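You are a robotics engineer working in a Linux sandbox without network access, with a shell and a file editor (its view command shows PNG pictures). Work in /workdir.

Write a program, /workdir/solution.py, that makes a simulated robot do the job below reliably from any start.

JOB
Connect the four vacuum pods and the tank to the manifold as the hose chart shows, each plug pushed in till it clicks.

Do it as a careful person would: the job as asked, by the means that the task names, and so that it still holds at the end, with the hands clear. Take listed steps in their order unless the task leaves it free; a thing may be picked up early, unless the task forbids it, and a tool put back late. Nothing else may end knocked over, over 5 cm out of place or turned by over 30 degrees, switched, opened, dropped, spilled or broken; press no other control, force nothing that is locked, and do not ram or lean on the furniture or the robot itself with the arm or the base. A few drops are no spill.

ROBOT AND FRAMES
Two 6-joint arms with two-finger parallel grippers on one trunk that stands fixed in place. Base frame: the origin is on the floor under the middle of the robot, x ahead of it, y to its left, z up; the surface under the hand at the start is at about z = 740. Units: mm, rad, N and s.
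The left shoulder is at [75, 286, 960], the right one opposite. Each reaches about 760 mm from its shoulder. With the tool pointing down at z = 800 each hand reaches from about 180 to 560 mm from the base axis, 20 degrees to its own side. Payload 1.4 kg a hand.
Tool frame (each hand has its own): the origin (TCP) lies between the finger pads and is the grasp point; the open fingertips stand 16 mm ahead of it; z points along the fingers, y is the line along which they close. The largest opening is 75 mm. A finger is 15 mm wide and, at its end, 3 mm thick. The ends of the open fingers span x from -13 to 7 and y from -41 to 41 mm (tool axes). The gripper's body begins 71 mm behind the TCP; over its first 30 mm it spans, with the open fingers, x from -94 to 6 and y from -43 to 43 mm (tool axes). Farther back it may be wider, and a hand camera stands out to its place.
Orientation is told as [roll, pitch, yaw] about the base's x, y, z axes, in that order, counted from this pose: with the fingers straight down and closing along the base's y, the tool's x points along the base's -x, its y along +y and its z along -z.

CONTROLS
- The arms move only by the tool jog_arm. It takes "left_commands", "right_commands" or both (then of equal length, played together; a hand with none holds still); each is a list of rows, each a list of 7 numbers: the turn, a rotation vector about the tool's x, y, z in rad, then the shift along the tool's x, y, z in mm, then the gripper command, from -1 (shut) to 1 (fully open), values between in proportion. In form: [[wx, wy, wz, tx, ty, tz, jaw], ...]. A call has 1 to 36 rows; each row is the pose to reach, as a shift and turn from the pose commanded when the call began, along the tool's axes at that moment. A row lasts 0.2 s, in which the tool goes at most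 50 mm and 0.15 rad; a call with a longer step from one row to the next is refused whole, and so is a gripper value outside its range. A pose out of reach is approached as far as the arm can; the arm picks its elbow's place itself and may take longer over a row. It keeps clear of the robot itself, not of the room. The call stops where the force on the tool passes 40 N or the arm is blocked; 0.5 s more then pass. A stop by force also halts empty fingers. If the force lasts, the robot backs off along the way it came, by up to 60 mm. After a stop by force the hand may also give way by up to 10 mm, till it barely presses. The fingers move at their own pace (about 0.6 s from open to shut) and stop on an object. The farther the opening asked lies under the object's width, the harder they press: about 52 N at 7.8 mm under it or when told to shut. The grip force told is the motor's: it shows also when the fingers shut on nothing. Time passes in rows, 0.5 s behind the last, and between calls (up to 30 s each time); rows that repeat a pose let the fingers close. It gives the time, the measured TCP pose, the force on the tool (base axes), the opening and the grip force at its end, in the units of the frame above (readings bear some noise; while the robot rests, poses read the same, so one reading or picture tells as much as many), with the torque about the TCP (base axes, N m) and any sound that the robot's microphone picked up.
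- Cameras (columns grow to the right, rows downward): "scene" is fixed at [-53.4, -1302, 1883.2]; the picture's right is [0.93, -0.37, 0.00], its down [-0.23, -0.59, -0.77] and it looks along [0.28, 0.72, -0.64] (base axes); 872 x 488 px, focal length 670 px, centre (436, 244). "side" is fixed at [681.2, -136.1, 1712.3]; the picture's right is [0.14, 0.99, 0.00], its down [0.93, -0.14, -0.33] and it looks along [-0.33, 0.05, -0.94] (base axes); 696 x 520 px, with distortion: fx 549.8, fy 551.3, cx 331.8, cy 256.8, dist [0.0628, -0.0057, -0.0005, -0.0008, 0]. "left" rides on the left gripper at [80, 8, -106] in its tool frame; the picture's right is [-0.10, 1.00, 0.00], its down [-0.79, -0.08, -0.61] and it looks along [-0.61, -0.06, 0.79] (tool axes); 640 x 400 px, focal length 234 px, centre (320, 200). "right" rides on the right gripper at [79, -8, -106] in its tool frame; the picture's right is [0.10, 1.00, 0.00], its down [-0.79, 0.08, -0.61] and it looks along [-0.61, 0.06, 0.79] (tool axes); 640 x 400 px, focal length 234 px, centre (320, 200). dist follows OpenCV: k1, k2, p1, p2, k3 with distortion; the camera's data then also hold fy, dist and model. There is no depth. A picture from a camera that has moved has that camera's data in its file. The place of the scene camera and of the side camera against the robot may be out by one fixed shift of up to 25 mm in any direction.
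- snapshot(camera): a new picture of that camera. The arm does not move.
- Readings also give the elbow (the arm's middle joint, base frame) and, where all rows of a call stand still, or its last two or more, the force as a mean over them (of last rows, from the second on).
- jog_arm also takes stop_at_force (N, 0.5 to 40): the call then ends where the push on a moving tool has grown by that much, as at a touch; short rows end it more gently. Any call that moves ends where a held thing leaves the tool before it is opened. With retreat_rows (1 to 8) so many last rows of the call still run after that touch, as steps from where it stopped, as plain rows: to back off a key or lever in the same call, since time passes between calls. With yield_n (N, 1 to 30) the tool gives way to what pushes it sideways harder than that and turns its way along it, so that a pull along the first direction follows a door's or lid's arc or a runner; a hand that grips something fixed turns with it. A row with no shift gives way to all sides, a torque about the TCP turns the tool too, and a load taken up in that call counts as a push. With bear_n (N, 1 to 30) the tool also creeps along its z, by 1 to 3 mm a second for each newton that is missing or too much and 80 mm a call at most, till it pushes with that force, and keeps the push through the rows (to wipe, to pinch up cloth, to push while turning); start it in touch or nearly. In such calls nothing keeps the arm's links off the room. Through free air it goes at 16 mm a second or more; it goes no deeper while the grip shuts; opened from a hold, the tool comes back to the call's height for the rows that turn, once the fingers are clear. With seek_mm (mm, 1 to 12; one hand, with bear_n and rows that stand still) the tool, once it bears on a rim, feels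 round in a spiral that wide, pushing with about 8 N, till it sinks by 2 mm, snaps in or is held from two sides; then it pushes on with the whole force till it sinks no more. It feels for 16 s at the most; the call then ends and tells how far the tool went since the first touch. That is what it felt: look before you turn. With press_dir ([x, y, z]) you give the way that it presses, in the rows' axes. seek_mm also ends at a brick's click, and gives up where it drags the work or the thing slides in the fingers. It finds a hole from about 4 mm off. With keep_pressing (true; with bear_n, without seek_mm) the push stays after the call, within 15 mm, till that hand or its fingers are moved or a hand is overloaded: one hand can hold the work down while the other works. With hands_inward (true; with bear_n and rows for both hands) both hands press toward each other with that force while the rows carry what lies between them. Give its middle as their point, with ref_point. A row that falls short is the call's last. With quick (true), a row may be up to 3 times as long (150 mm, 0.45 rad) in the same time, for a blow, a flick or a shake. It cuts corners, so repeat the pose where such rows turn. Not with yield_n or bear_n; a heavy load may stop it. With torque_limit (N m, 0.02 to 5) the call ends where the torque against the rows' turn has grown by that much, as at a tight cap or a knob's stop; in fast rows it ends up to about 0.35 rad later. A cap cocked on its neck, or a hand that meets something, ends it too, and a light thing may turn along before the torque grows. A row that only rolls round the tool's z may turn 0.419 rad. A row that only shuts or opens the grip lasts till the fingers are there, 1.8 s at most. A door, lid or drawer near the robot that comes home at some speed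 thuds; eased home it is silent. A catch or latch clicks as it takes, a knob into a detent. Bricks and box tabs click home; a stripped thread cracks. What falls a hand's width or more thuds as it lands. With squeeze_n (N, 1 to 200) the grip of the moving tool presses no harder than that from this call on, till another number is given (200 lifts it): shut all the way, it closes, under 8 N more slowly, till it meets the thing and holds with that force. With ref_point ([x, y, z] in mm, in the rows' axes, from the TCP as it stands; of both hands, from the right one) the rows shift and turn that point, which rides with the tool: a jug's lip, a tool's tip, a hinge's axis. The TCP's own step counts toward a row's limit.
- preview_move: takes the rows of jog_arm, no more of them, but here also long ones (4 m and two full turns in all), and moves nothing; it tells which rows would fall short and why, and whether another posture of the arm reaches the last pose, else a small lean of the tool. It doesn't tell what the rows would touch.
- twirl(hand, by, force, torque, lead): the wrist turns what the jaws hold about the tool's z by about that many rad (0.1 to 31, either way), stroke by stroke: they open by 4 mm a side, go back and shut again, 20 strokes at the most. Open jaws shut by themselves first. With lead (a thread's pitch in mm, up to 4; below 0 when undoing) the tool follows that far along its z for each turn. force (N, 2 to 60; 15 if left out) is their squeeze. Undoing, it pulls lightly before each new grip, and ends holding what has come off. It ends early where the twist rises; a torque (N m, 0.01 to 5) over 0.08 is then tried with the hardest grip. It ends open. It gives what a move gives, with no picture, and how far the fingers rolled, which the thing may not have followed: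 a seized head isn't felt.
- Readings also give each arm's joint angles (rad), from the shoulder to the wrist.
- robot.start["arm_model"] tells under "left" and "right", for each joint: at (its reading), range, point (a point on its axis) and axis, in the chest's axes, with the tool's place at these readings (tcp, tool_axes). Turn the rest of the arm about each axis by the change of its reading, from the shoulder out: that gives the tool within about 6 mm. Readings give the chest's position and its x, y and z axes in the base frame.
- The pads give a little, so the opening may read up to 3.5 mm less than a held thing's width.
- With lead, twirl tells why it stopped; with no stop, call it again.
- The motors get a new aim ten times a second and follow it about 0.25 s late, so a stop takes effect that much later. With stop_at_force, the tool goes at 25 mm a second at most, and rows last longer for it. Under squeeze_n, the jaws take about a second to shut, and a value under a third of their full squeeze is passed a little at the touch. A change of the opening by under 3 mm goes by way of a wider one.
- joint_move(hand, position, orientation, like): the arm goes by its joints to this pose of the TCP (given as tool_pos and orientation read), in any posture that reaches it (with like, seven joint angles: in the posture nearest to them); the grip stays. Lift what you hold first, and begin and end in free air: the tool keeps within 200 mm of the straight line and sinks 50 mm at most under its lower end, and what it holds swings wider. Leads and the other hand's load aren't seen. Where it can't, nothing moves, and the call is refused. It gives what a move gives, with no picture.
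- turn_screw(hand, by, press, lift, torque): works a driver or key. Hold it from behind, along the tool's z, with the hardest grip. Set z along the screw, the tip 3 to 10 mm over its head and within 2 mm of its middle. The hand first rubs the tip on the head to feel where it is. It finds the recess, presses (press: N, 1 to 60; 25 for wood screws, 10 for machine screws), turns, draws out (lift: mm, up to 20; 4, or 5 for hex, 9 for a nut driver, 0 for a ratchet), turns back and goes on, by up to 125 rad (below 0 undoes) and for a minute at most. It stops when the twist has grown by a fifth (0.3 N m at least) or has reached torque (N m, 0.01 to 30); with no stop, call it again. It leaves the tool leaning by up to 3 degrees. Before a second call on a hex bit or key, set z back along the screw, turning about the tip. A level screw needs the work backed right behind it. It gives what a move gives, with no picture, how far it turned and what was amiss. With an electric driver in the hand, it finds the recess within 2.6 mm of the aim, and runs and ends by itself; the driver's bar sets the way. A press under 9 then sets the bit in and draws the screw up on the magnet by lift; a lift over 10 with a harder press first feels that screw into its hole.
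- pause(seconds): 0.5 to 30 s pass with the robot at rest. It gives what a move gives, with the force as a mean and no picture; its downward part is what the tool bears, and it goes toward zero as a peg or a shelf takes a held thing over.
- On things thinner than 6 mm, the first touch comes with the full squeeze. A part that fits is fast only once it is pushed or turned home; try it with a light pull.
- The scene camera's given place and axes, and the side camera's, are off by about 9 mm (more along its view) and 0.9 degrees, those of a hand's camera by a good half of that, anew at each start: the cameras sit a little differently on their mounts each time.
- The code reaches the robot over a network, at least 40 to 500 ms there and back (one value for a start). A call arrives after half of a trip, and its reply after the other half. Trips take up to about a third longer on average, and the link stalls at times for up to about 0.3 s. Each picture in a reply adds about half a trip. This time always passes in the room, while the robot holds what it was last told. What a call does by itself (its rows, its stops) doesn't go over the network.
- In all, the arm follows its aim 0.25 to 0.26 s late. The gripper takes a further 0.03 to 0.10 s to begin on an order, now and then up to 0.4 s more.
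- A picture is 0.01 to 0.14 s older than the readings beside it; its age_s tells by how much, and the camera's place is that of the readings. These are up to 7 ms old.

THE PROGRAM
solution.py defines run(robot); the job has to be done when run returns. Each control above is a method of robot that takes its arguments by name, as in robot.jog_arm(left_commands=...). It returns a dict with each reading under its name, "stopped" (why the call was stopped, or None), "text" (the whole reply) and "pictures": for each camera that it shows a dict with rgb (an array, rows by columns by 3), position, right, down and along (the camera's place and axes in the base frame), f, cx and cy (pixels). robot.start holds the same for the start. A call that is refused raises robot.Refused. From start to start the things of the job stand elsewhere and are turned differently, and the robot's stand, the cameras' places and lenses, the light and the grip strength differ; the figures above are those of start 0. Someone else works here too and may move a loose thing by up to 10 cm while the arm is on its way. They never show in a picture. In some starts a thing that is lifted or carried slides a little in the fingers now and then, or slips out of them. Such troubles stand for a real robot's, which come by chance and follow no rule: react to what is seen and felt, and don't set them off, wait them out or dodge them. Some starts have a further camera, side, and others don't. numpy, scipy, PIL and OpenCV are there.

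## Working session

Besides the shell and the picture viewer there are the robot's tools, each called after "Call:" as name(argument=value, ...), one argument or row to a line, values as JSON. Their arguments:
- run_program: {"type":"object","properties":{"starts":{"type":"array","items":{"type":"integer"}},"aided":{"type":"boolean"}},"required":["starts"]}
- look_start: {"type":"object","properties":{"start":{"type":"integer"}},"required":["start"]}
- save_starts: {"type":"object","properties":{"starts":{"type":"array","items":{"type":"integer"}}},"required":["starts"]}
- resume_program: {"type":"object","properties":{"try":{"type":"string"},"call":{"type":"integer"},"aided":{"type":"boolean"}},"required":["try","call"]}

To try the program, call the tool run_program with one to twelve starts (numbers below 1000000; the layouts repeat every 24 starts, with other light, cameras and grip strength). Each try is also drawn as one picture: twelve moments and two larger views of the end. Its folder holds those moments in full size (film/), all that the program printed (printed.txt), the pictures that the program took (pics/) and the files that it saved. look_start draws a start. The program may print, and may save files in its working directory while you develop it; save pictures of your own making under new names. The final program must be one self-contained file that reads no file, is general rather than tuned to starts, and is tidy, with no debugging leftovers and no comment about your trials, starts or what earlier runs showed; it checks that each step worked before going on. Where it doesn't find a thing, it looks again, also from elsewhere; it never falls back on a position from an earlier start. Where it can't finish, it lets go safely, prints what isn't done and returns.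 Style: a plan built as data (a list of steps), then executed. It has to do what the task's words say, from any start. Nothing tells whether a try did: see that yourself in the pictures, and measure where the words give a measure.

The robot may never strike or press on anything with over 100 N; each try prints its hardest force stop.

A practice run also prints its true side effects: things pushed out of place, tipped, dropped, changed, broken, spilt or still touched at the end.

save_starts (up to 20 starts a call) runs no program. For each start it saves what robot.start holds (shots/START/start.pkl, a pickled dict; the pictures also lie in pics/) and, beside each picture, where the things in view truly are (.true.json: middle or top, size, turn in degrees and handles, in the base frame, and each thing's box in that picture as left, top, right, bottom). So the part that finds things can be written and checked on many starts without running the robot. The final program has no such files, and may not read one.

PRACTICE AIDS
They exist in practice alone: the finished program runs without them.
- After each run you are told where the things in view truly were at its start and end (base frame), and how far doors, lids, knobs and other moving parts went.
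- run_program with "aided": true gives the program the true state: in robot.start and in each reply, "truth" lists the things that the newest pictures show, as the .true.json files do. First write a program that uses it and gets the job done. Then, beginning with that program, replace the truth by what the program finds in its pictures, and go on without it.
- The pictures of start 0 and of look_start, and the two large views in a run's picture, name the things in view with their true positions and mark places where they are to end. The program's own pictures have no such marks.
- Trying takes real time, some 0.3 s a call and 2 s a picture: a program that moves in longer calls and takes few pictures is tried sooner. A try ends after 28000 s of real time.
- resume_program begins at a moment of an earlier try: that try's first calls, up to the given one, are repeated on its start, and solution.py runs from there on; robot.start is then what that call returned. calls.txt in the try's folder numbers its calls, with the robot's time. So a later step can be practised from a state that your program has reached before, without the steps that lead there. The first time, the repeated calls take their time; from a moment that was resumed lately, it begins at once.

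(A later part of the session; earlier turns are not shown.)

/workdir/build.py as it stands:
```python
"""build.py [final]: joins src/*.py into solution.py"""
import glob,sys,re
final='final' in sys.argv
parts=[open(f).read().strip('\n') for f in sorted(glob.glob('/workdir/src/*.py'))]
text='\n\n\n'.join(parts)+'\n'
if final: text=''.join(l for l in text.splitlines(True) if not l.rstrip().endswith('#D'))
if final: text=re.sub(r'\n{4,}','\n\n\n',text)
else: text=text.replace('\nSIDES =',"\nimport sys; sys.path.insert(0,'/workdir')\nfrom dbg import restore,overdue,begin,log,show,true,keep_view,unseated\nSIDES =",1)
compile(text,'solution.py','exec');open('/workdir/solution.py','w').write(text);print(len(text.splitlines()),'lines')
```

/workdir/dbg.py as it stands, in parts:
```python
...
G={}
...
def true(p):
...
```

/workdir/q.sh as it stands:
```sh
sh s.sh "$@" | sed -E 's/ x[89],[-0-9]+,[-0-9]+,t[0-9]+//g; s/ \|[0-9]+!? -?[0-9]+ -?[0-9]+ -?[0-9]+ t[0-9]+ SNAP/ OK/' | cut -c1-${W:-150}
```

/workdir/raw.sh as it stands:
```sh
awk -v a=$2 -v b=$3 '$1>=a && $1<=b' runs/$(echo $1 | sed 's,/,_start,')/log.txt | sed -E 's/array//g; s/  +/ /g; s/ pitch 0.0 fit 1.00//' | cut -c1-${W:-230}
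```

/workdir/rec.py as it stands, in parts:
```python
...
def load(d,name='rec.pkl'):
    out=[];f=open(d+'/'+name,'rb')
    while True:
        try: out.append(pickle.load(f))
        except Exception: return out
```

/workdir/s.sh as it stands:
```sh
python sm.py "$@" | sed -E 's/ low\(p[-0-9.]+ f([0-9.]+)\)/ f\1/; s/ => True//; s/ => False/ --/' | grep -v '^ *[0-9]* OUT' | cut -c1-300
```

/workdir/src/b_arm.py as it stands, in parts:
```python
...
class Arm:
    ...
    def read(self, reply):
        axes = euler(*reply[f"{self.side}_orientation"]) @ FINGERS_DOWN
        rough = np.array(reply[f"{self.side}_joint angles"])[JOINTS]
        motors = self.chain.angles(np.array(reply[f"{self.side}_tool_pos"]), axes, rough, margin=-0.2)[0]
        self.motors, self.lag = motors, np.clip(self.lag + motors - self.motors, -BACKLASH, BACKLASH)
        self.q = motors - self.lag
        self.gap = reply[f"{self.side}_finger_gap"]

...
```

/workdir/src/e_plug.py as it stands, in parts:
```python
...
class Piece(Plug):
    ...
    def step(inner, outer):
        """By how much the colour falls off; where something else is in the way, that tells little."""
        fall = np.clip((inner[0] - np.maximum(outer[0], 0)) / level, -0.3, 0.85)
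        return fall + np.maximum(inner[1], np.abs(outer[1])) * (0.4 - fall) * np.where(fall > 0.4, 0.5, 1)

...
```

```bash
cd /workdir && python - <<'E'
s=open('dbg.py').read();s=s[:s.index('\nCASES=')]
s+='''
PROVOKE=True
def restore(job,ns):
    """test only: in some tries the loop is closed over the other hose on purpose"""
    G['job']=job;G['provoke']=PROVOKE and int(G['r'].start['pictures']['left']['rgb'].sum())%5<3
    print('PROVOKE',G['provoke'])
    if G['provoke']:
        old=ns['Bench'].traps
        def traps(self,step,other):
            if other.other_port not in self.row.filled: return old(self,step,other)
            return step.port=='IN' and other.port=='B'
        ns['Bench'].traps=traps
def overdue(): return G['r'].t>1500 or G['provoke'] and ({'IN','B','POD 1','TANK'}<=G['job'].map.filled or G['r'].t>900)
'''
open('dbg.py','w').write(s)
E
python build.py; cp -r src old/src_039
```

```text
1862 lines
```

Call:
run_program(
  starts=[269,293,317,341,365,389,413,437,461,485],
  aided=true,
)

```text
start 269: the program ran to its end; ended at 927 s after 573 calls; force stops 0; side effects: none; picture: runs/039_start269/film.png
truly, at the start (base frame, mm): red hose middle [396.0, -44.0, 747.0]; red hose plug middle [379.0, 216.0, 749.0], turned -169.0 degrees; red hose plug middle [384.0, -305.0, 748.0], turned -8.0 degrees; yellow hose middle [440.0, -181.0, 745.0]; yellow hose plug middle [493.0, 75.0, 748.0], turned -103.0 degrees; yellow hose plug middle [383.0, -437.0, 747.0], turned 73.0 degrees; green hose middle [475.0, -49.0, 744.0]; green hose plug middle [478.0, 213.0, 747.0], turned 99.0 degrees; green hose plug middle [472.0, -311.0, 747.0], turned 64.0 degrees; blue hose middle [405.0, 99.0, 744.0]; blue hose plug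 middle [382.0, 359.0, 747.0], turned 76.0 degrees; blue hose plug middle [427.0, -162.0, 747.0], turned 98.0 degrees; black hose middle [383.0, 113.0, 746.0]; black hose plug middle [432.0, 370.0, 747.0], turned -60.0 degrees; black hose plug middle [340.0, -145.0, 747.0], turned 148.0 degrees
truly, at the end (base frame, mm): red hose middle [398.0, -20.0, 762.0]; red hose plug middle [506.0, 116.0, 772.0], turned 86.0 degrees; red hose plug middle [507.0, -170.0, 772.0], turned 90.0 degrees; yellow hose middle [431.0, 154.0, 767.0]; yellow hose plug middle [505.0, 342.0, 772.0], turned 98.0 degrees; yellow hose plug middle [506.0, 71.0, 771.0], turned -80.0 degrees; green hose middle [403.0, -92.0, 758.0]; green hose plug middle [505.0, 28.0, 772.0], turned 35.0 degrees; green hose plug middle [506.0, -269.0, 772.0], turned 125.0 degrees; blue hose middle [385.0, 98.0, 753.0]; blue hose plug middle [506.0, 240.0, 771.0], turned 19.0 degrees; blue hose plug middle [505.0, -20.0, 771.0], turned -174.0 degrees; black hose middle [400.0, -166.0, 754.0]; black hose plug middle [390.0, 91.0, 749.0], turned 176.0 degrees; black hose plug middle [506.0, -368.0, 772.0], turned -110.0 degrees

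start 293: the program ran to its end; ended at 708 s after 434 calls; force stops 0; side effects: none; picture: runs/039_start293/film.png
truly, at the start (base frame, mm): red hose middle [396.0, -44.0, 747.0]; red hose plug middle [379.0, 216.0, 749.0], turned -169.0 degrees; red hose plug middle [384.0, -305.0, 748.0], turned -8.0 degrees; yellow hose middle [440.0, -181.0, 745.0]; yellow hose plug middle [493.0, 75.0, 748.0], turned -103.0 degrees; yellow hose plug middle [383.0, -437.0, 747.0], turned 73.0 degrees; green hose middle [475.0, -49.0, 744.0]; green hose plug middle [478.0, 213.0, 747.0], turned 99.0 degrees; green hose plug middle [472.0, -311.0, 747.0], turned 64.0 degrees; blue hose middle [405.0, 99.0, 744.0]; blue hose plug middle [382.0, 359.0, 747.0], turned 76.0 degrees; blue hose plug middle [427.0, -162.0, 747.0], turned 98.0 degrees; black hose middle [383.0, 113.0, 746.0]; black hose plug middle [432.0, 370.0, 747.0], turned -60.0 degrees; black hose plug middle [340.0, -145.0, 747.0], turned 148.0 degrees
truly, at the end (base frame, mm): red hose middle [358.0, -64.0, 744.0]; red hose plug middle [304.0, 168.0, 747.0], turned 177.0 degrees; red hose plug middle [293.0, -304.0, 747.0], turned -4.0 degrees; yellow hose middle [401.0, 172.0, 759.0]; yellow hose plug middle [506.0, 345.0, 772.0], turned 92.0 degrees; yellow hose plug middle [506.0, 70.0, 773.0], turned 92.0 degrees; green hose middle [399.0, -95.0, 759.0]; green hose plug middle [505.0, 26.0, 772.0], turned 86.0 degrees; green hose plug middle [506.0, -268.0, 772.0], turned 124.0 degrees; blue hose middle [392.0, 108.0, 758.0]; blue hose plug middle [506.0, 241.0, 772.0], turned 4.0 degrees; blue hose plug middle [506.0, -19.0, 772.0], turned -95.0 degrees; black hose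 middle [390.0, -214.0, 759.0]; black hose plug middle [507.0, -65.0, 772.0], turned 110.0 degrees; black hose plug middle [507.0, -369.0, 772.0], turned 164.0 degrees

start 317: the program ran to its end; ended at 916 s after 601 calls; force stops 3, the hardest at 41 N; side effects: none; picture: runs/039_start317/film.png
truly, at the start (base frame, mm): red hose middle [396.0, -44.0, 747.0]; red hose plug middle [379.0, 216.0, 749.0], turned -169.0 degrees; red hose plug middle [384.0, -305.0, 748.0], turned -8.0 degrees; yellow hose middle [440.0, -182.0, 745.0]; yellow hose plug middle [493.0, 75.0, 748.0], turned -103.0 degrees; yellow hose plug middle [383.0, -437.0, 747.0], turned 73.0 degrees; green hose middle [475.0, -49.0, 744.0]; green hose plug middle [478.0, 212.0, 747.0], turned 99.0 degrees; green hose plug middle [472.0, -311.0, 747.0], turned 64.0 degrees; blue hose middle [405.0, 99.0, 744.0]; blue hose plug middle [382.0, 359.0, 747.0], turned 76.0 degrees; blue hose plug middle [426.0, -162.0, 747.0], turned 98.0 degrees; black hose middle [383.0, 113.0, 746.0]; black hose plug middle [432.0, 370.0, 747.0], turned -60.0 degrees; black hose plug middle [340.0, -145.0, 747.0], turned 148.0 degrees
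truly, at the end (base frame, mm): red hose middle [364.0, -45.0, 748.0]; red hose plug middle [329.0, 210.0, 747.0], turned -160.0 degrees; red hose plug middle [342.0, -303.0, 748.0], turned -12.0 degrees; yellow hose middle [411.0, 184.0, 757.0]; yellow hose plug middle [506.0, 346.0, 772.0], turned 88.0 degrees; yellow hose plug middle [506.0, 68.0, 772.0], turned 96.0 degrees; green hose middle [410.0, -110.0, 774.0]; green hose plug middle [506.0, 27.0, 772.0], turned 20.0 degrees; green hose plug middle [504.0, -268.0, 771.0], turned 100.0 degrees; blue hose middle [387.0, 115.0, 746.0]; blue hose plug middle [433.0, 371.0, 747.0], turned -142.0 degrees; blue hose plug middle [389.0, -144.0, 747.0], turned 68.0 degrees; black hose middle [390.0, -177.0, 754.0]; black hose plug middle [393.0, 77.0, 748.0], turned -100.0 degrees; black hose plug middle [506.0, -369.0, 772.0], turned -108.0 degrees

start 341: the program ran to its end; ended at 939 s after 663 calls; force stops 3, the hardest at 44 N; side effects: none; picture: runs/039_start341/film.png
truly, at the start (base frame, mm): red hose middle [396.0, -44.0, 747.0]; red hose plug middle [379.0, 216.0, 749.0], turned -169.0 degrees; red hose plug middle [384.0, -305.0, 748.0], turned -8.0 degrees; yellow hose middle [440.0, -181.0, 745.0]; yellow hose plug middle [493.0, 75.0, 748.0], turned -103.0 degrees; yellow hose plug middle [383.0, -437.0, 747.0], turned 73.0 degrees; green hose middle [475.0, -49.0, 744.0]; green hose plug middle [478.0, 213.0, 747.0], turned 99.0 degrees; green hose plug middle [472.0, -311.0, 747.0], turned 64.0 degrees; blue hose middle [405.0, 99.0, 744.0]; blue hose plug middle [382.0, 359.0, 747.0], turned 76.0 degrees; blue hose plug middle [427.0, -162.0, 747.0], turned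 98.0 degrees; black hose middle [383.0, 113.0, 746.0]; black hose plug middle [432.0, 370.0, 747.0], turned -60.0 degrees; black hose plug middle [340.0, -145.0, 747.0], turned 148.0 degrees
truly, at the end (base frame, mm): red hose middle [271.0, 130.0, 27.0]; red hose plug middle [126.0, 128.0, 55.0], turned -45.0 degrees; red hose plug middle [204.0, -11.0, 56.0], turned -66.0 degrees; yellow hose middle [387.0, 213.0, 761.0]; yellow hose plug middle [506.0, 345.0, 772.0], turned 91.0 degrees; yellow hose plug middle [506.0, 70.0, 771.0], turned 90.0 degrees; green hose middle [391.0, -123.0, 752.0]; green hose plug middle [506.0, 25.0, 771.0], turned 77.0 degrees; green hose plug middle [506.0, -269.0, 771.0], turned 166.0 degrees; blue hose middle [389.0, 90.0, 757.0]; blue hose plug middle [506.0, 240.0, 771.0], turned 29.0 degrees; blue hose plug middle [506.0, -21.0, 772.0], turned 151.0 degrees; black hose middle [422.0, -183.0, 761.0]; black hose plug middle [506.0, -64.0, 773.0], turned 115.0 degrees; black hose plug middle [505.0, -369.0, 771.0], turned -72.0 degrees

start 365: the program ran to its end; ended at 787 s after 540 calls; force stops 0; side effects: none; picture: runs/039_start365/film.png
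truly, at the start (base frame, mm): red hose middle [396.0, -44.0, 747.0]; red hose plug middle [379.0, 216.0, 749.0], turned -169.0 degrees; red hose plug middle [384.0, -305.0, 748.0], turned -8.0 degrees; yellow hose middle [440.0, -182.0, 745.0]; yellow hose plug middle [493.0, 75.0, 748.0], turned -103.0 degrees; yellow hose plug middle [383.0, -437.0, 747.0], turned 73.0 degrees; green hose middle [475.0, -49.0, 744.0]; green hose plug middle [478.0, 212.0, 747.0], turned 99.0 degrees; green hose plug middle [472.0, -311.0, 747.0], turned 64.0 degrees; blue hose middle [405.0, 99.0, 744.0]; blue hose plug middle [382.0, 359.0, 747.0], turned 76.0 degrees; blue hose plug middle [426.0, -162.0, 747.0], turned 98.0 degrees; black hose middle [383.0, 113.0, 746.0]; black hose plug middle [432.0, 370.0, 747.0], turned -60.0 degrees; black hose plug middle [340.0, -145.0, 747.0], turned 148.0 degrees
truly, at the end (base frame, mm): red hose middle [388.0, -28.0, 757.0]; red hose plug middle [507.0, 115.0, 772.0], turned 90.0 degrees; red hose plug middle [507.0, -170.0, 771.0], turned 89.0 degrees; yellow hose middle [417.0, 168.0, 759.0]; yellow hose plug middle [507.0, 345.0, 772.0], turned 90.0 degrees; yellow hose plug middle [507.0, 69.0, 772.0], turned 92.0 degrees; green hose middle [426.0, -76.0, 759.0]; green hose plug middle [506.0, 27.0, 772.0], turned -36.0 degrees; green hose plug middle [506.0, -268.0, 772.0], turned 114.0 degrees; blue hose middle [398.0, 122.0, 755.0]; blue hose plug middle [507.0, 240.0, 771.0], turned 46.0 degrees; blue hose plug middle [506.0, -20.0, 771.0], turned -170.0 degrees; black hose middle [391.0, -216.0, 756.0]; black hose plug middle [507.0, -65.0, 771.0], turned 13.0 degrees; black hose plug middle [507.0, -370.0, 772.0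], turned -122.0 degrees

start 389: the program ran to its end; ended at 459 s after 305 calls; force stops 1, the hardest at 44 N; side effects: none; picture: runs/039_start389/film.png
truly, at the start (base frame, mm): red hose middle [396.0, -44.0, 747.0]; red hose plug middle [379.0, 216.0, 749.0], turned -169.0 degrees; red hose plug middle [384.0, -305.0, 748.0], turned -8.0 degrees; yellow hose middle [440.0, -182.0, 745.0]; yellow hose plug middle [493.0, 75.0, 748.0], turned -103.0 degrees; yellow hose plug middle [383.0, -437.0, 747.0], turned 73.0 degrees; green hose middle [475.0, -49.0, 744.0]; green hose plug middle [478.0, 212.0, 747.0], turned 99.0 degrees; green hose plug middle [472.0, -311.0, 747.0], turned 64.0 degrees; blue hose middle [405.0, 99.0, 744.0]; blue hose plug middle [382.0, 359.0, 747.0], turned 76.0 degrees; blue hose plug middle [426.0, -162.0, 747.0], turned 98.0 degrees; black hose middle [383.0, 113.0, 746.0]; black hose plug middle [432.0, 370.0, 747.0], turned -60.0 degrees; black hose plug middle [340.0, -145.0, 747.0], turned 148.0 degrees
truly, at the end (base frame, mm): red hose middle [322.0, -90.0, 747.0]; red hose plug middle [299.0, 169.0, 748.0], turned 180.0 degrees; red hose plug middle [367.0, -348.0, 747.0], turned 10.0 degrees; yellow hose middle [391.0, 181.0, 760.0]; yellow hose plug middle [506.0, 344.0, 771.0], turned -88.0 degrees; yellow hose plug middle [506.0, 70.0, 772.0], turned 91.0 degrees; green hose middle [393.0, -124.0, 754.0]; green hose plug middle [506.0, 26.0, 772.0], turned 130.0 degrees; green hose plug middle [507.0, -270.0, 771.0], turned 174.0 degrees; blue hose middle [387.0, 125.0, 753.0]; blue hose plug middle [506.0, 240.0, 771.0], turned 15.0 degrees; blue hose plug middle [507.0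, -20.0, 771.0], turned -156.0 degrees; black hose middle [390.0, -217.0, 758.0]; black hose plug middle [507.0, -65.0, 772.0], turned 23.0 degrees; black hose plug middle [507.0, -370.0, 772.0], turned -94.0 degrees

start 413: the program ran to its end; ended at 570 s after 307 calls; force stops 0; side effects: none; picture: runs/039_start413/film.png
truly, at the start (base frame, mm): red hose middle [396.0, -44.0, 747.0]; red hose plug middle [379.0, 216.0, 749.0], turned -169.0 degrees; red hose plug middle [384.0, -305.0, 748.0], turned -8.0 degrees; yellow hose middle [440.0, -181.0, 745.0]; yellow hose plug middle [493.0, 75.0, 748.0], turned -103.0 degrees; yellow hose plug middle [383.0, -437.0, 747.0], turned 73.0 degrees; green hose middle [475.0, -49.0, 744.0]; green hose plug middle [478.0, 213.0, 747.0], turned 99.0 degrees; green hose plug middle [472.0, -311.0, 747.0], turned 64.0 degrees; blue hose middle [405.0, 99.0, 744.0]; blue hose plug middle [382.0, 359.0, 747.0], turned 76.0 degrees; blue hose plug middle [427.0, -162.0, 747.0], turned 98.0 degrees; black hose middle [383.0, 113.0, 746.0]; black hose plug middle [432.0, 370.0, 747.0], turned -60.0 degrees; black hose plug middle [340.0, -145.0, 747.0], turned 148.0 degrees
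truly, at the end (base frame, mm): red hose middle [343.0, -11.0, 745.0]; red hose plug middle [297.0, 247.0, 747.0], turned -171.0 degrees; red hose plug middle [388.0, -268.0, 747.0], turned 10.0 degrees; yellow hose middle [386.0, 208.0, 754.0]; yellow hose plug middle [506.0, 345.0, 772.0], turned 92.0 degrees; yellow hose plug middle [506.0, 70.0, 770.0], turned 89.0 degrees; green hose middle [391.0, -121.0, 756.0]; green hose plug middle [506.0, 25.0, 772.0], turned 86.0 degrees; green hose plug middle [507.0, -270.0, 772.0], turned -177.0 degrees; blue hose middle [385.0, 113.0, 755.0]; blue hose plug middle [507.0, 240.0, 772.0], turned 45.0 degrees; blue hose plug middle [507.0, -20.0, 771.0], turned -179.0 degrees; black hose middle [390.0, -215.0, 757.0]; black hose plug middle [507.0, -65.0, 771.0], turned -8.0 degrees; black hose plug middle [507.0, -369.0, 772.0], turned -120.0 degrees

start 437: the program ran to its end; ended at 753 s after 461 calls; force stops 1, the hardest at 40 N; side effects: none; picture: runs/039_start437/film.png
truly, at the start (base frame, mm): red hose middle [396.0, -44.0, 747.0]; red hose plug middle [379.0, 216.0, 749.0], turned -169.0 degrees; red hose plug middle [384.0, -305.0, 748.0], turned -8.0 degrees; yellow hose middle [440.0, -181.0, 745.0]; yellow hose plug middle [493.0, 75.0, 748.0], turned -103.0 degrees; yellow hose plug middle [383.0, -437.0, 747.0], turned 73.0 degrees; green hose middle [475.0, -49.0, 744.0]; green hose plug middle [478.0, 213.0, 747.0], turned 99.0 degrees; green hose plug middle [472.0, -311.0, 747.0], turned 64.0 degrees; blue hose middle [405.0, 99.0, 744.0]; blue hose plug middle [382.0, 359.0, 747.0], turned 76.0 degrees; blue hose plug middle [427.0, -162.0, 747.0], turned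 98.0 degrees; black hose middle [383.0, 113.0, 746.0]; black hose plug middle [432.0, 370.0, 747.0], turned -60.0 degrees; black hose plug middle [340.0, -145.0, 747.0], turned 148.0 degrees
truly, at the end (base frame, mm): red hose middle [387.0, -26.0, 757.0]; red hose plug middle [506.0, 115.0, 771.0], turned 64.0 degrees; red hose plug middle [507.0, -170.0, 772.0], turned 140.0 degrees; yellow hose middle [442.0, 146.0, 764.0]; yellow hose plug middle [506.0, 344.0, 772.0], turned 95.0 degrees; yellow hose plug middle [506.0, 68.0, 772.0], turned 98.0 degrees; green hose middle [392.0, -114.0, 752.0]; green hose plug middle [506.0, 25.0, 771.0], turned 37.0 degrees; green hose plug middle [507.0, -270.0, 772.0], turned -144.0 degrees; blue hose middle [385.0, 103.0, 753.0]; blue hose plug middle [507.0, 240.0, 772.0], turned 27.0 degrees; blue hose plug middle [506.0, -20.0, 771.0], turned -157.0 degrees; black hose middle [441.0, -170.0, 759.0]; black hose plug middle [506.0, -63.0, 772.0], turned 95.0 degrees; black hose plug middle [507.0, -369.0, 772.0], turned -109.0 degrees

start 461: the program ran to its end; ended at 554 s after 337 calls; force stops 1, the hardest at 40 N; side effects: none; picture: runs/039_start461/film.png
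truly, at the start (base frame, mm): red hose middle [396.0, -44.0, 747.0]; red hose plug middle [379.0, 216.0, 749.0], turned -169.0 degrees; red hose plug middle [384.0, -305.0, 748.0], turned -8.0 degrees; yellow hose middle [440.0, -182.0, 745.0]; yellow hose plug middle [493.0, 75.0, 748.0], turned -103.0 degrees; yellow hose plug middle [383.0, -437.0, 747.0], turned 73.0 degrees; green hose middle [475.0, -49.0, 744.0]; green hose plug middle [478.0, 212.0, 747.0], turned 99.0 degrees; green hose plug middle [472.0, -311.0, 747.0], turned 64.0 degrees; blue hose middle [405.0, 99.0, 744.0]; blue hose plug middle [382.0, 359.0, 747.0], turned 76.0 degrees; blue hose plug middle [426.0, -162.0, 747.0], turned 98.0 degrees; black hose middle [383.0, 113.0, 746.0]; black hose plug middle [432.0, 370.0, 747.0], turned -60.0 degrees; black hose plug middle [340.0, -145.0, 747.0], turned 148.0 degrees
truly, at the end (base frame, mm): red hose middle [344.0, -128.0, 749.0]; red hose plug middle [315.0, 122.0, 747.0], turned -156.0 degrees; red hose plug middle [279.0, -375.0, 748.0], turned -25.0 degrees; yellow hose middle [398.0, 189.0, 772.0]; yellow hose plug middle [506.0, 344.0, 772.0], turned -101.0 degrees; yellow hose plug middle [506.0, 71.0, 772.0], turned 87.0 degrees; green hose middle [391.0, -119.0, 753.0]; green hose plug middle [507.0, 25.0, 772.0], turned 29.0 degrees; green hose plug middle [506.0, -270.0, 771.0], turned -154.0 degrees; blue hose middle [387.0, 127.0, 759.0]; blue hose plug middle [506.0, 240.0, 771.0], turned 58.0 degrees; blue hose plug middle [507.0, -20.0, 772.0], turned -109.0 degrees; black hose middle [390.0, -214.0, 756.0]; black hose plug middle [506.0, -65.0, 771.0], turned -3.0 degrees; black hose plug middle [506.0, -369.0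, 771.0], turned -132.0 degrees

start 485: the program ran to its end; ended at 836 s after 518 calls; force stops 0; side effects: none; picture: runs/039_start485/film.png
truly, at the start (base frame, mm): red hose middle [396.0, -44.0, 747.0]; red hose plug middle [379.0, 216.0, 749.0], turned -169.0 degrees; red hose plug middle [384.0, -305.0, 748.0], turned -8.0 degrees; yellow hose middle [440.0, -182.0, 745.0]; yellow hose plug middle [493.0, 75.0, 748.0], turned -103.0 degrees; yellow hose plug middle [383.0, -437.0, 747.0], turned 73.0 degrees; green hose middle [475.0, -49.0, 744.0]; green hose plug middle [478.0, 212.0, 747.0], turned 99.0 degrees; green hose plug middle [472.0, -311.0, 747.0], turned 64.0 degrees; blue hose middle [405.0, 99.0, 744.0]; blue hose plug middle [382.0, 359.0, 747.0], turned 76.0 degrees; blue hose plug middle [426.0, -162.0, 747.0], turned 98.0 degrees; black hose middle [383.0, 113.0, 746.0]; black hose plug middle [432.0, 370.0, 747.0], turned -60.0 degrees; black hose plug middle [340.0, -145.0, 747.0], turned 148.0 degrees
truly, at the end (base frame, mm): red hose middle [334.0, -61.0, 746.0]; red hose plug middle [357.0, 198.0, 748.0], turned -89.0 degrees; red hose plug middle [293.0, -319.0, 747.0], turned 65.0 degrees; yellow hose middle [388.0, 209.0, 758.0]; yellow hose plug middle [506.0, 345.0, 771.0], turned 91.0 degrees; yellow hose plug middle [507.0, 69.0, 772.0], turned 92.0 degrees; green hose middle [390.0, -125.0, 754.0]; green hose plug middle [506.0, 24.0, 771.0], turned 55.0 degrees; green hose plug middle [507.0, -270.0, 771.0], turned -161.0 degrees; blue hose middle [395.0, 91.0, 753.0]; blue hose plug middle [507.0, 240.0, 772.0], turned -10.0 degrees; blue hose plug middle [506.0, -21.0, 772.0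], turned -124.0 degrees; black hose middle [390.0, -214.0, 757.0]; black hose plug middle [507.0, -65.0, 772.0], turned 106.0 degrees; black hose plug middle [505.0, -369.0, 772.0], turned -179.0 degrees
```

```bash
cd /workdir; for s in 269 293 317 341 365 389 413 437 461 485; do head -1 runs/039_start$s/log.txt | tr '\n' ' '; echo -n "hooked $(grep -c 'STOPPED hooked' runs/039_start$s/log.txt) "; sh q.sh 039_start$s | cut -c1-110 | tr '\n' ';' | sed 's/ f[01]\.[0-9]*//g; s/ g1[0-9.]*//g; s/ off[-0-9.]*//g; s/low([^)]*) //g; s/@[0-9]*//g; s/yellow/y/g; s/black/k/g; s/green/g/g; s/blue/b/g; s/red/r/g; s/Piece LAY/pc/g; s/job.execute.*\^;//; s/\[P1.*\] [0-9]* [0-9]* END/END/; s/ |[^;]*;/;/g'; echo; echo; done
```

```text
PROVOKE True hooked 0 == 039_start269;PROVOKE True;30 g POD 4 R OK;58 g C L OK;86 y POD 1 L g22.3 BRUSH g0.00 --;118 y POD 1 L BRUSH g0.00 --;150 b POD 2 L OK;178 b D L OK;203 k TANK R OK;228 y B R OK;256 k IN L high:None --;267 y POD 1 L pc g2.90 POP MISS MISS --;295 y B L OK;323 k IN R SNARED high:None --;346 y POD 1 R pc g5.10 MISS MISS --;365 y POD 1 L MISS OK;393 k IN R SNARED BRUSH g0.10 --;424 r POD 3 R OK;452 r A R LAY --;472 k IN R STOPr SNARED BRUSH STOPr g0.00 --;503 r A L OK;528 k IN R g4.80 MISS BRUSH MISS MISS BRUSH g0.00 --; 573 926 END ['IN'] 20;

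PROVOKE True hooked 0 == 039_start293;PROVOKE True;30 g POD 4 R OK;58 g C L OK;86 y POD 1 L g26.7 BRUSH MISS MISS g24.9 MISS BRUSH g3.70 --;133 y POD 1 L SNARED MISS BRUSH g0.20 --;167 y B R OK;192 k TANK R LAY g0.20 --;206 k TANK R LAY g0.10 --;220 b POD 2 L OK;245 b D L OK;270 k TANK R pc g4.80 --;286 k TANK R LAY THUD g0.00 --;306 k TANK R LAY --;323 k TANK R OK;351 k IN R OK;379 y POD 1 R pc --;392 y POD 1 R pc --;405 y POD 1 L RE-1.6 OK; 434 706 END ['A', 'POD 3'] 17;

PROVOKE True hooked 1 == 039_start317;PROVOKE True;30 g POD 4 R OK;58 g C L OK;83 y POD 1 L g22.2 BRUSH g25.8 MISS BRUSH g0.10 --;130 y POD 1 L SNARED BRUSH g21.5 MISS BRUSH;194 k TANK R LAY --;217 k TANK R POP;269 g C L SNARED BRUSH g0.10 --;303 g C L OK;331 y B L OK;359 b POD 2 L SNARED BRUSH;431 b POD 2 L SNARED BRUSH g0.00 MISS --;465 k IN R MISS RE3.74 MISS STOPr MISS --;490 b D L high:None --;501 b POD 2 L high:None --;512 b D L --;525 k IN R pc MISS --;538 b POD 2 L high:None --;549 b POD 2 L pc g5.10 MISS --;568 b D L high:None --;579 b D L SNARED --; 601 915 END ['POD 2', 'A', 'D', 'IN', 'POD 3'] 20 OUT POD 4 dx6;

PROVOKE True hooked 2 == 039_start341;PROVOKE True;30 g POD 4 R OK;58 g C L OK;86 y POD 1 L BRUSH g25.9 MISS BRUSH g4.10 --;134 y POD 1 L STOPF SNARED BRUSH g0.10 --;165 y B R OK;196 y POD 1 R pc g4.40 --;215 k TANK R LAY --;228 k TANK R LAY --;245 k TANK R RE0.49;308 b POD 2 L OK;336 b D L OK;361 y POD 1 R pc g8.80 --;378 k IN R THUD, OK;406 y POD 1 R LAY --;426 y POD 1 L MISS MISS BRUSH RE-3.3 MISS STOPr MISS MISS ;466 k TANK R LAY --;486 k TANK R RE3.80;542 k TANK R;572 y POD 1 R pc g4.40 --;588 y POD 1 L MISS RE-0.8 MISS STOPr MISS --;616 y POD 1 R pc g4.20 --;638 y POD 1 L MISS MISS OK; 663 939 END ['A', 'POD 3'] 22 OUT r z55 r z56;

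PROVOKE False hooked 0 == 039_start365;PROVOKE False;33 g POD 4 R OK;61 g C L OK;89 y POD 1 L RE-11. --;111 y POD 1 L RE-10. --;133 b POD 2 L OK;161 b D L SNARED BRUSH g4.60 BRUSH ;226 y POD 1 L LAY --;246 y POD 1 L OK;271 k TANK R g29.0 MISS --;285 k TANK R LAY g0.00 --;299 k TANK L pc --;309 y B L OK;334 r POD 3 R OK;359 r A L OK;384 k TANK L pc g4.30 --;400 k TANK R OK;425 k IN R OK; END;

PROVOKE True hooked 0 == 039_start389;PROVOKE True;30 g POD 4 R OK;58 g C L OK;86 y POD 1 L g3.90 BRUSH g0.00 --;119 y POD 1 L high:None --;130 y POD 1 L --;142 b POD 2 L OK;170 b D L OK;198 y B R OK;223 k TANK R;251 y POD 1 L;280 k IN R OK; 305 459 END ['A', 'POD 3'] 11;

PROVOKE True hooked 0 == 039_start413;PROVOKE True;30 g POD 4 R OK;58 g C L OK;83 y POD 1 R LAY --;100 y POD 1 L OK;125 k TANK R LAY g0.10 --;139 b POD 2 L OK;164 b D L OK;189 k TANK R LAY --;206 k TANK R OK;234 y B L SNARED BRUSH RE0.14;282 k IN R OK; 307 568 END ['A', 'POD 3'] 11;

PROVOKE False hooked 0 == 039_start437;PROVOKE False;30 g POD 4 R OK;58 g C L OK;86 y POD 1 L STOPF BRUSH MISS MISS MISS g21.3 MISS low(p1.9;135 b POD 2 L OK;160 y POD 1 L MISS;187 k TANK R LAY --;204 k TANK R OK;229 y B L OK;254 b D L OK;279 k IN R MISS OK;304 r POD 3 R LAY --;321 r A L OK;346 r POD 3 R OK; END;

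PROVOKE True hooked 0 == 039_start461;PROVOKE True;24 g POD 4 R OK;52 g C L OK;77 y POD 1 L --;87 y POD 1 L --;97 b POD 2 L OK;125 b D L g22.2 BRUSH MISS --;163 y B R OK;194 b D L OK;225 y POD 1 R pc g4.50 --;241 k TANK R LAY --;261 y POD 1 L OK;286 k TANK R;312 k IN R OK; 337 553 END ['A', 'POD 3'] 13;

PROVOKE True hooked 0 == 039_start485;PROVOKE True;30 g POD 4 R OK;58 g C L RE-8.1 --;80 g C R OK;108 y POD 1 L BRUSH g21.5 MISS BRUSH g25.7 MISS --;155 b POD 2 L OK;183 b D R high:None --;194 y POD 1 R LAY --;214 y POD 1 L OK;239 k TANK R LAY --;256 k TANK R OK;281 y B L BRUSH g0.00 --;310 y B L BRUSH MISS g21.7 MISS BRUSH MISS --;357 b D L OK;382 y B L pc g8.70 --;399 y B R pc --;412 y B L RE-6.4 OK;444 k IN R g8.60 BRUSH g0.10 --;477 k IN R pc g4.30 --;493 k IN R OK; 518 835 END ['A', 'POD 3'] 19;
```

```bash
cd /workdir && grep -n "OUT" runs/039_start341/log.txt | head -2 | cut -c1-200; python tv.py 039/341:30,58,86,165,215,245,308,378,406,426,466,486 039/317:194,217,269,465,490 039/437:279
```

```text
174:305 425 seen yellow ; blue (391 334 105 0.66) (287 -158 -125 0.72); black (359 85 105 0.79) (441 -425 -71 0.70); red (447 180 71 0.64) OUT red z721
176:308 429 seen yellow (431 -297 -45 0.65); blue (395 328 100 0.75) (287 -158 -125 0.72); black (359 85 105 0.79) (445 -428 -71 0.80); red (447 180 71 0.64) OUT red z721
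```

View /workdir/v/a.png

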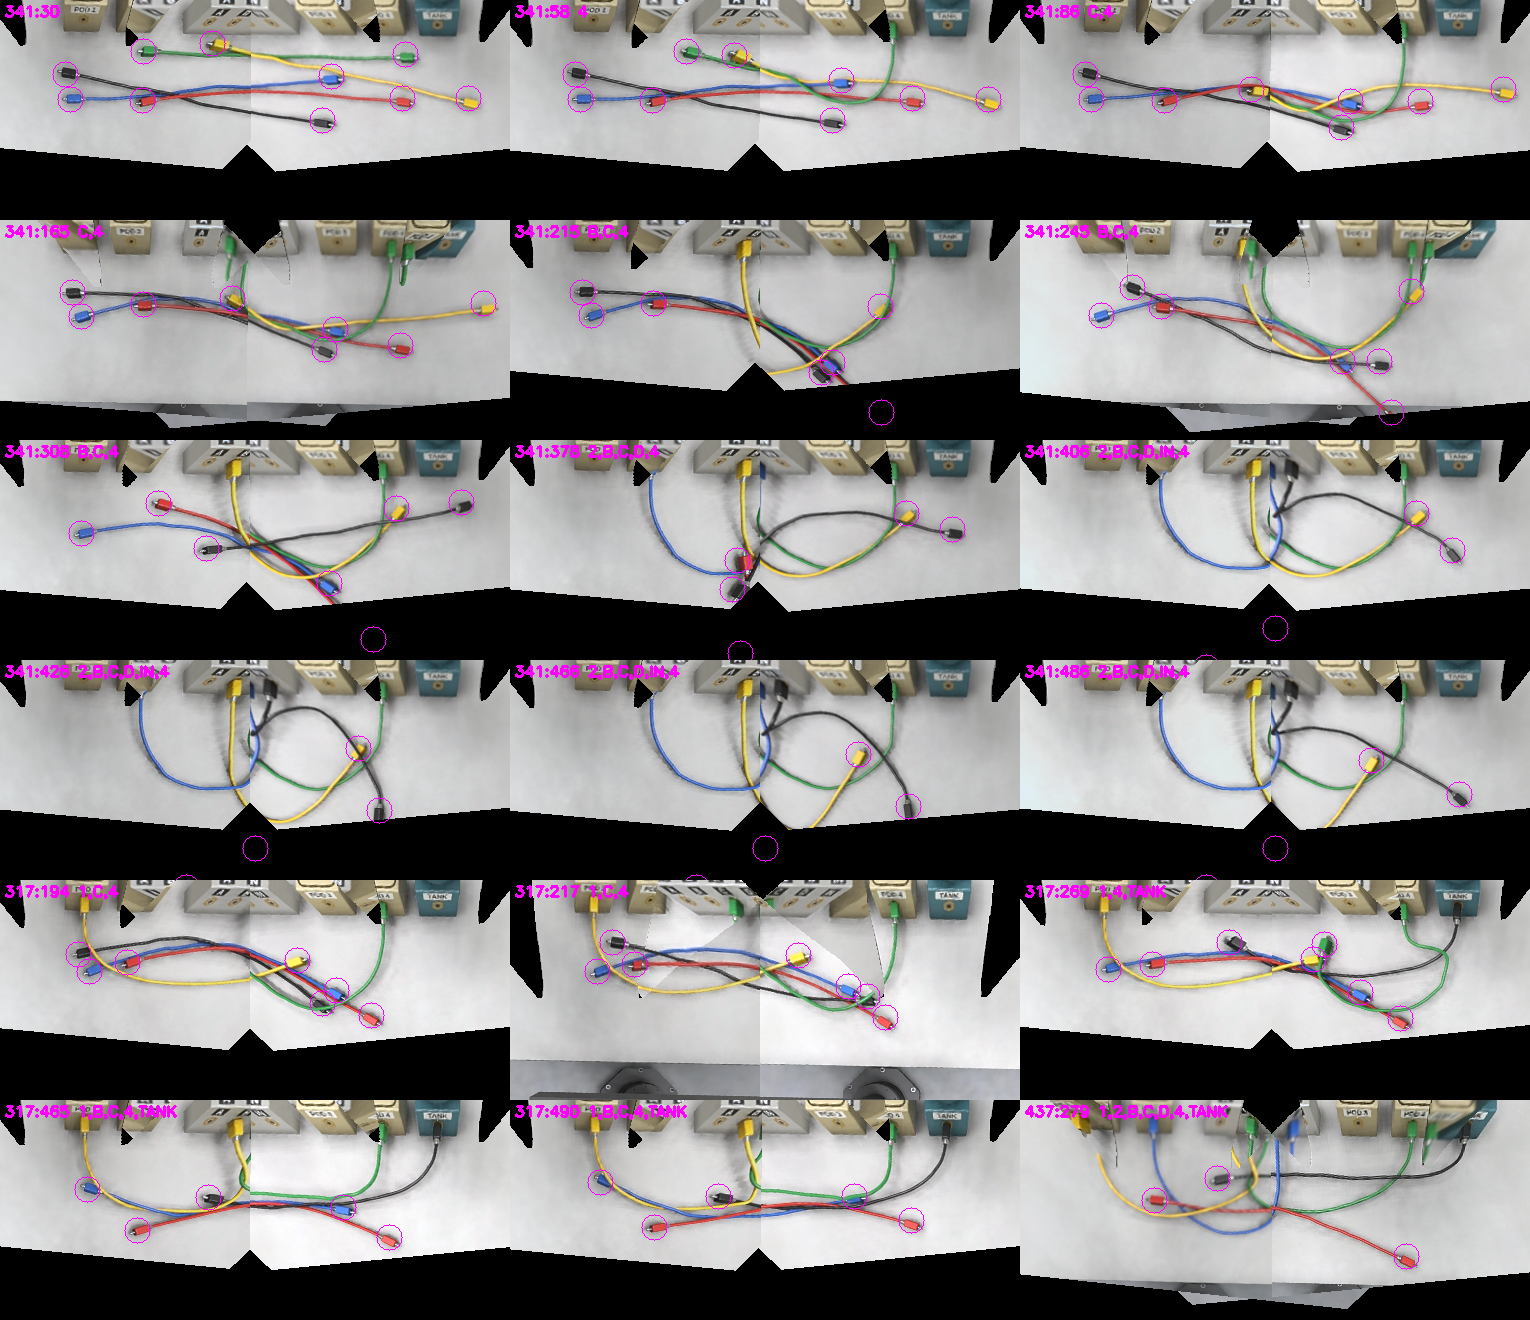

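```bash
cd /workdir && sh raw.sh 039/437 226 230 | cut -c1-220; python t71.py 039/437:229; python t9.py 039/341:30,58,86,165; sh raw.sh 039/341 86 168 | cut -c1-190 | grep -v "seen"
```

```text
226 360 RESULT TANK True True
229 363 seen yellow (344 -109 -111 0.71); blue (341 -212 -105 0.69); black ; red (398 193 85 0.62) (253 -299 -120 0.80) 
229 363 option B 4.56 0 Plug None
229 363 MOVE yellow B left Plug yellow [ 344.0 -109.0 747.4] yaw -110.8 pitch 0.0 fit 0.71 4.56
039/437 229 2 [('IN', None, 'shift 15.8'), ('B', '172 -126', 'connect 4.6')] first: []
039/341 30 6 views 5.0s
   green POD 4 (462 -314 -93 f0.67) 0.0r | direct 0.1s
   blue POD 2 (381 361 90 f0.78) 1.3l | direct 0.1s
   red POD 3 (376 -305 -95 f0.76) 1.2r | direct 0.0s
   black TANK (330 -156 -100 f0.81) None | 5.8 shiftPlug (330 -156) r t0.1b (0, 0, True) by -36 -206 0 1.1s
   yellow POD 1 (490 69 70 f0.65) 4.3l | direct 0.1s
039/341 58 4 views 3.2s
   green C (470 144 70 f0.64) 0.0l | direct 0.1s
   blue POD 2 (383 352 89 f0.75) 1.2l | direct 0.0s
   red POD 3 (376 -306 -95 f0.76) 1.6r | direct 0.0s
   black TANK (333 -146 -100 f0.81) None | 5.7 shiftPlug (333 -146) r t0.1b (0, 0, True) by 118 -20 33 1.5s
   yellow POD 1 None None | 13.1 shiftPiece (444 6) l t0.1b (0, 0, True) by -23 -56 0 0.4s
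039/341 86 4 views 2.9s
   blue POD 2 (383 350 90 f0.76) 0.9l | direct 0.1s
   red POD 3 (368 -302 -84 f0.76) 1.7r | direct 0.0s
   black TANK (320 -144 -109 f0.74) None | 5.9 shiftPlug (320 -144) r t0.1b (0, 0, True) by 113 -39 33 1.4s
   yellow POD 1 (394 33 75 f0.66) 2.1l | direct 0.2s
039/341 165 2 views 1.6s
   blue POD 2 (386 334 109 f0.65) 2.4l | direct 0.2s
   red POD 3 (321 -302 -100 f0.74) 2.6r | direct 0.1s
   black TANK (316 -150 -106 f0.78) None | 5.7 shiftPlug (316 -150) r t0.1b (0, 0, True) by 115 -33 33 1.3s
   yellow POD 1 (413 33 66 f0.62) 9.1l | direct 0.3s
86 116 option POD 1 2.10 6 Plug None
86 116 MOVE yellow POD 1 left Plug yellow [394.0 33.0 747.4] yaw 75.4 pitch 0.0 fit 0.66 2.10
89 122 high yellow [405.0 41.0 747.4] yaw 75.4 pitch 0.0 fit 0.65 (0.6108652381980153, -0.42, 0, False)
91 124 low yellow [402.6 35.1 750.1] yaw 84.1 pitch 1.0 fit 0.88 0.15 TRUE 402 38 748 t89
94 128 down [2.9 2.2 3.2] TRUE 402 38 748 t89
95 134 gap 16.90
100 139 high yellow [401.0 38.0 747.4] yaw 70.8 pitch 0.0 fit 0.69 (0.6108652381980153, -0.2, 0, False)
102 141 low yellow [399.4 33.3 750.8] yaw 75.1 pitch -3.3 fit 0.86 0.29 TRUE 400 34 749 t84
102 141 brush {-1: 0.2692307692307692, 1: 0.3021978021978022} 1 [ 17.1 -13.8 -0.0]
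110 150 down [3.3 1.3 9.5] TRUE 397 40 747 t90
110 150 gap 25.90
112 153 MISS [('left', ([396.8, 24.6, 880.0, 0.9, 0.6, -0.0]), ([-13.5, 1.8, -18.9]))]
115 155 high yellow [400.0 41.0 747.4] yaw 80.0 pitch 0.0 fit 0.64 (0.6108652381980153, -0.42, 0, False)
117 157 low yellow [398.3 38.8 750.6] yaw 79.7 pitch -0.9 fit 0.90 0.39 TRUE 397 40 748 t87
117 157 brush {-1: 0.15384615384615385, 1: 0.24175824175824176} -1 [-18.2 12.4 0.0]
125 166 down [-0.6 5.0 3.7] TRUE 418 36 747 t90
126 168 gap 4.10
128 170 RESULT POD 1 False False
134 177 option B 11.40 6 Plug None
134 177 option POD 1 6.00 8 Plug None
134 177 MOVE yellow POD 1 left Plug yellow [429.0 9.0 747.4] yaw 53.8 pitch 0.0 fit 0.59 6.00
137 183 high yellow [435.0 17.0 747.4] yaw 50.8 pitch 0.0 fit 0.72 (0.6108652381980153, 0, 0, False)
139 185 low yellow [432.6 9.9 751.4] yaw 50.0 pitch -4.4 fit 0.80 0.23 TRUE 432 13 749 t83
142 189 down [0.6 2.1 4.7] TRUE 432 10 747 t90
143 190 STOPPED stopped in row 1 (left hand): the force on the tool passed its limit at 44 N (the readings are from after the stop); the commanded pose is now the measured one [([433.0, -2.2
143 190 gap 14.50
144 190 grip yellow [ 6.9 0.0 23.7] yaw 180.0 pitch 41.8 fit 0.80 -> yellow [ 2.8 -2.1 18.4] yaw 180.0 pitch 41.1 fit 0.05 SNARED -2.05
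149 195 high yellow [436.0 17.0 747.4] yaw 46.2 pitch 0.0 fit 0.63 (0.6108652381980153, 0, 0, False)
151 197 low yellow [433.1 9.4 753.0] yaw 54.9 pitch -4.3 fit 0.43 0.34 TRUE 435 16 749 t85
151 197 brush {-1: 0.0, 1: 0.11538461538461539} 1 [ 18.0 -12.6 -0.0]
159 206 down [ 2.0 -1.2 3.9] TRUE 424 30 747 t90
160 207 gap 0.10
162 210 RESULT POD 1 False False
163 213 resync left [ -1.6 -58.6 69.3 -58.1 -13.1 -4.7]
165 213 option B 11.23 6 Plug None
165 213 MOVE yellow B right Plug yellow [ 400.0 -470.0 747.4] yaw -84.6 pitch 0.0 fit 0.68 11.23
168 222 high yellow [ 403.0 -476.0 747.4] yaw -80.0 pitch 0.0 fit 0.80 (0.6108652381980153, 0, 0, False)
```

```bash
cd /workdir && cat > t73.py <<'E'
"""order of hoses in each layout; who lies on whom"""
import json,glob,numpy as np
for s in range(24):
    T={}
    for f in glob.glob(f'shots/{s}/pics/*.true.json'):
        d=json.load(open(f));d=d if isinstance(d,list) else d.get('things',d)
        for t in d:
            T[(t['name'],tuple(t.get('centre') or t.get('middle') or t.get('top')))]=t
    if s==0: print(sorted({k[0] for k in T}))
    face=[k[1][0] for k in T if 'manifold' in k[0]]
    H={}
    for c in('red','yellow','green','blue','black'):
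        H[c]=sorted([k[1] for k in T if k[0]==c+' hose plug'],key=lambda p:-p[1]),[k[1] for k in T if k[0]==c+' hose']
    o=sorted(H,key=lambda c:-np.mean([p[0] for p in H[c][0]]))
    print(s,face[:1],' '.join('%s%s[%s]'%(c[0] if c!='black' else 'k','^'*int(H[c][1][0][2]>744.5) if H[c][1] else '?',' '.join('%d,%d'%p[:2] for p in H[c][0])) for c in o))
E
python t73.py
```

```text
['black hose', 'black hose plug', 'blue hose', 'blue hose plug', 'green hose', 'green hose plug', 'hose chart', 'red hose', 'red hose plug', 'yellow hose', 'yellow hose plug']
0 [] g^[486,97 439,-422] b[370,227 489,-280] k^[474,256 330,-241] r^[330,63 397,-451] y[246,185 285,-337]
1 [] g[372,199 363,-324] r^[379,317 263,-194] b[315,227 320,-294] k^[279,345 351,-158] y[206,176 264,-345]
2 [] b[412,383 484,-133] g^[443,306 452,-217] r[384,281 380,-243] k[325,349 345,-174] y[268,226 333,-293]
3 [] g[393,214 368,-309] b^[338,417 396,-103] k[302,413 343,-109] r[292,196 318,-327] y[184,120 299,-391]
4 [] g[426,190 428,-333] r[395,67 392,-456] b[362,188 329,-332] k[256,263 292,-259] y[250,38 225,-484]
5 [] g[478,212 472,-311] y^[493,75 383,-437] b[382,359 426,-162] k^[432,370 340,-145] r^[379,216 384,-305]
6 [] g[492,245 475,-278] b[489,330 413,-188] k[391,306 400,-216] r[360,134 357,-389] y[258,250 256,-274]
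7 [] g[419,199 445,-324] b[421,371 364,-149] r[331,147 349,-377] k[308,238 318,-283] y[263,116 269,-407]
8 [] g[429,299 435,-225] b[391,368 379,-155] r[323,268 358,-255] k[309,205 314,-319] y[236,254 233,-270]
9 [] g[470,205 485,-319] b[427,350 419,-174] y^[288,168 424,-336] r[367,148 343,-373] k^[368,331 314,-189]
10 [] g[507,329 480,-194] r[393,151 463,-367] b^[475,266 378,-247] k[318,383 350,-139] y[255,107 357,-407]
11 [] g[413,246 432,-277] k[311,292 377,-226] b^[328,343 334,-176] r[317,184 291,-339] y[254,295 237,-228]
12 [] g[426,211 429,-312] b[353,307 354,-215] r[333,183 337,-340] k[265,335 310,-187] y[199,183 241,-339]
13 [] g[383,214 476,-299] b^[436,178 420,-345] r[376,60 357,-463] y^[341,115 285,-402] k^[262,191 256,-321]
14 [] k^[367,390 506,-85] g[408,271 405,-250] r^[458,146 333,-362] b[339,343 386,-177] y[267,224 280,-300]
15 [] g[477,162 484,-360] b^[446,296 441,-226] k[361,395 502,-106] r[400,127 437,-395] y[310,112 345,-410]
16 [] g[439,167 407,-355] b[436,303 350,-212] r^[351,74 391,-441] k[258,182 274,-342] y[242,91 260,-432]
17 [] g[434,94 391,-428] r[438,246 319,-263] b^[346,245 388,-276] y[303,28 274,-494] k^[251,159 307,-360]
18 [] g[451,87 486,-434] b^[418,218 506,-284] k^[350,69 399,-451] r^[294,200 451,-281] y[249,133 284,-390]
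19 [] k[434,269 389,-251] g^[385,155 415,-365] b[373,202 375,-322] r[335,179 330,-345] y[217,161 236,-362]
20 [] b[441,438 435,-85] r[452,268 386,-242] g^[358,353 426,-161] k[364,428 293,-90] y[244,251 254,-273]
21 [] b[428,269 491,-247] g^[457,174 453,-347] r[399,148 406,-374] k[362,216 344,-307] y[317,177 250,-342]
22 [] g^[385,204 441,-314] b[450,339 365,-177] r^[353,157 267,-356] k^[354,314 239,-193] y[262,85 318,-435]
23 [] g[370,368 386,-156] b[300,473 324,-50] r[261,244 315,-277] k[225,434 247,-89] y[213,318 186,-205]
```

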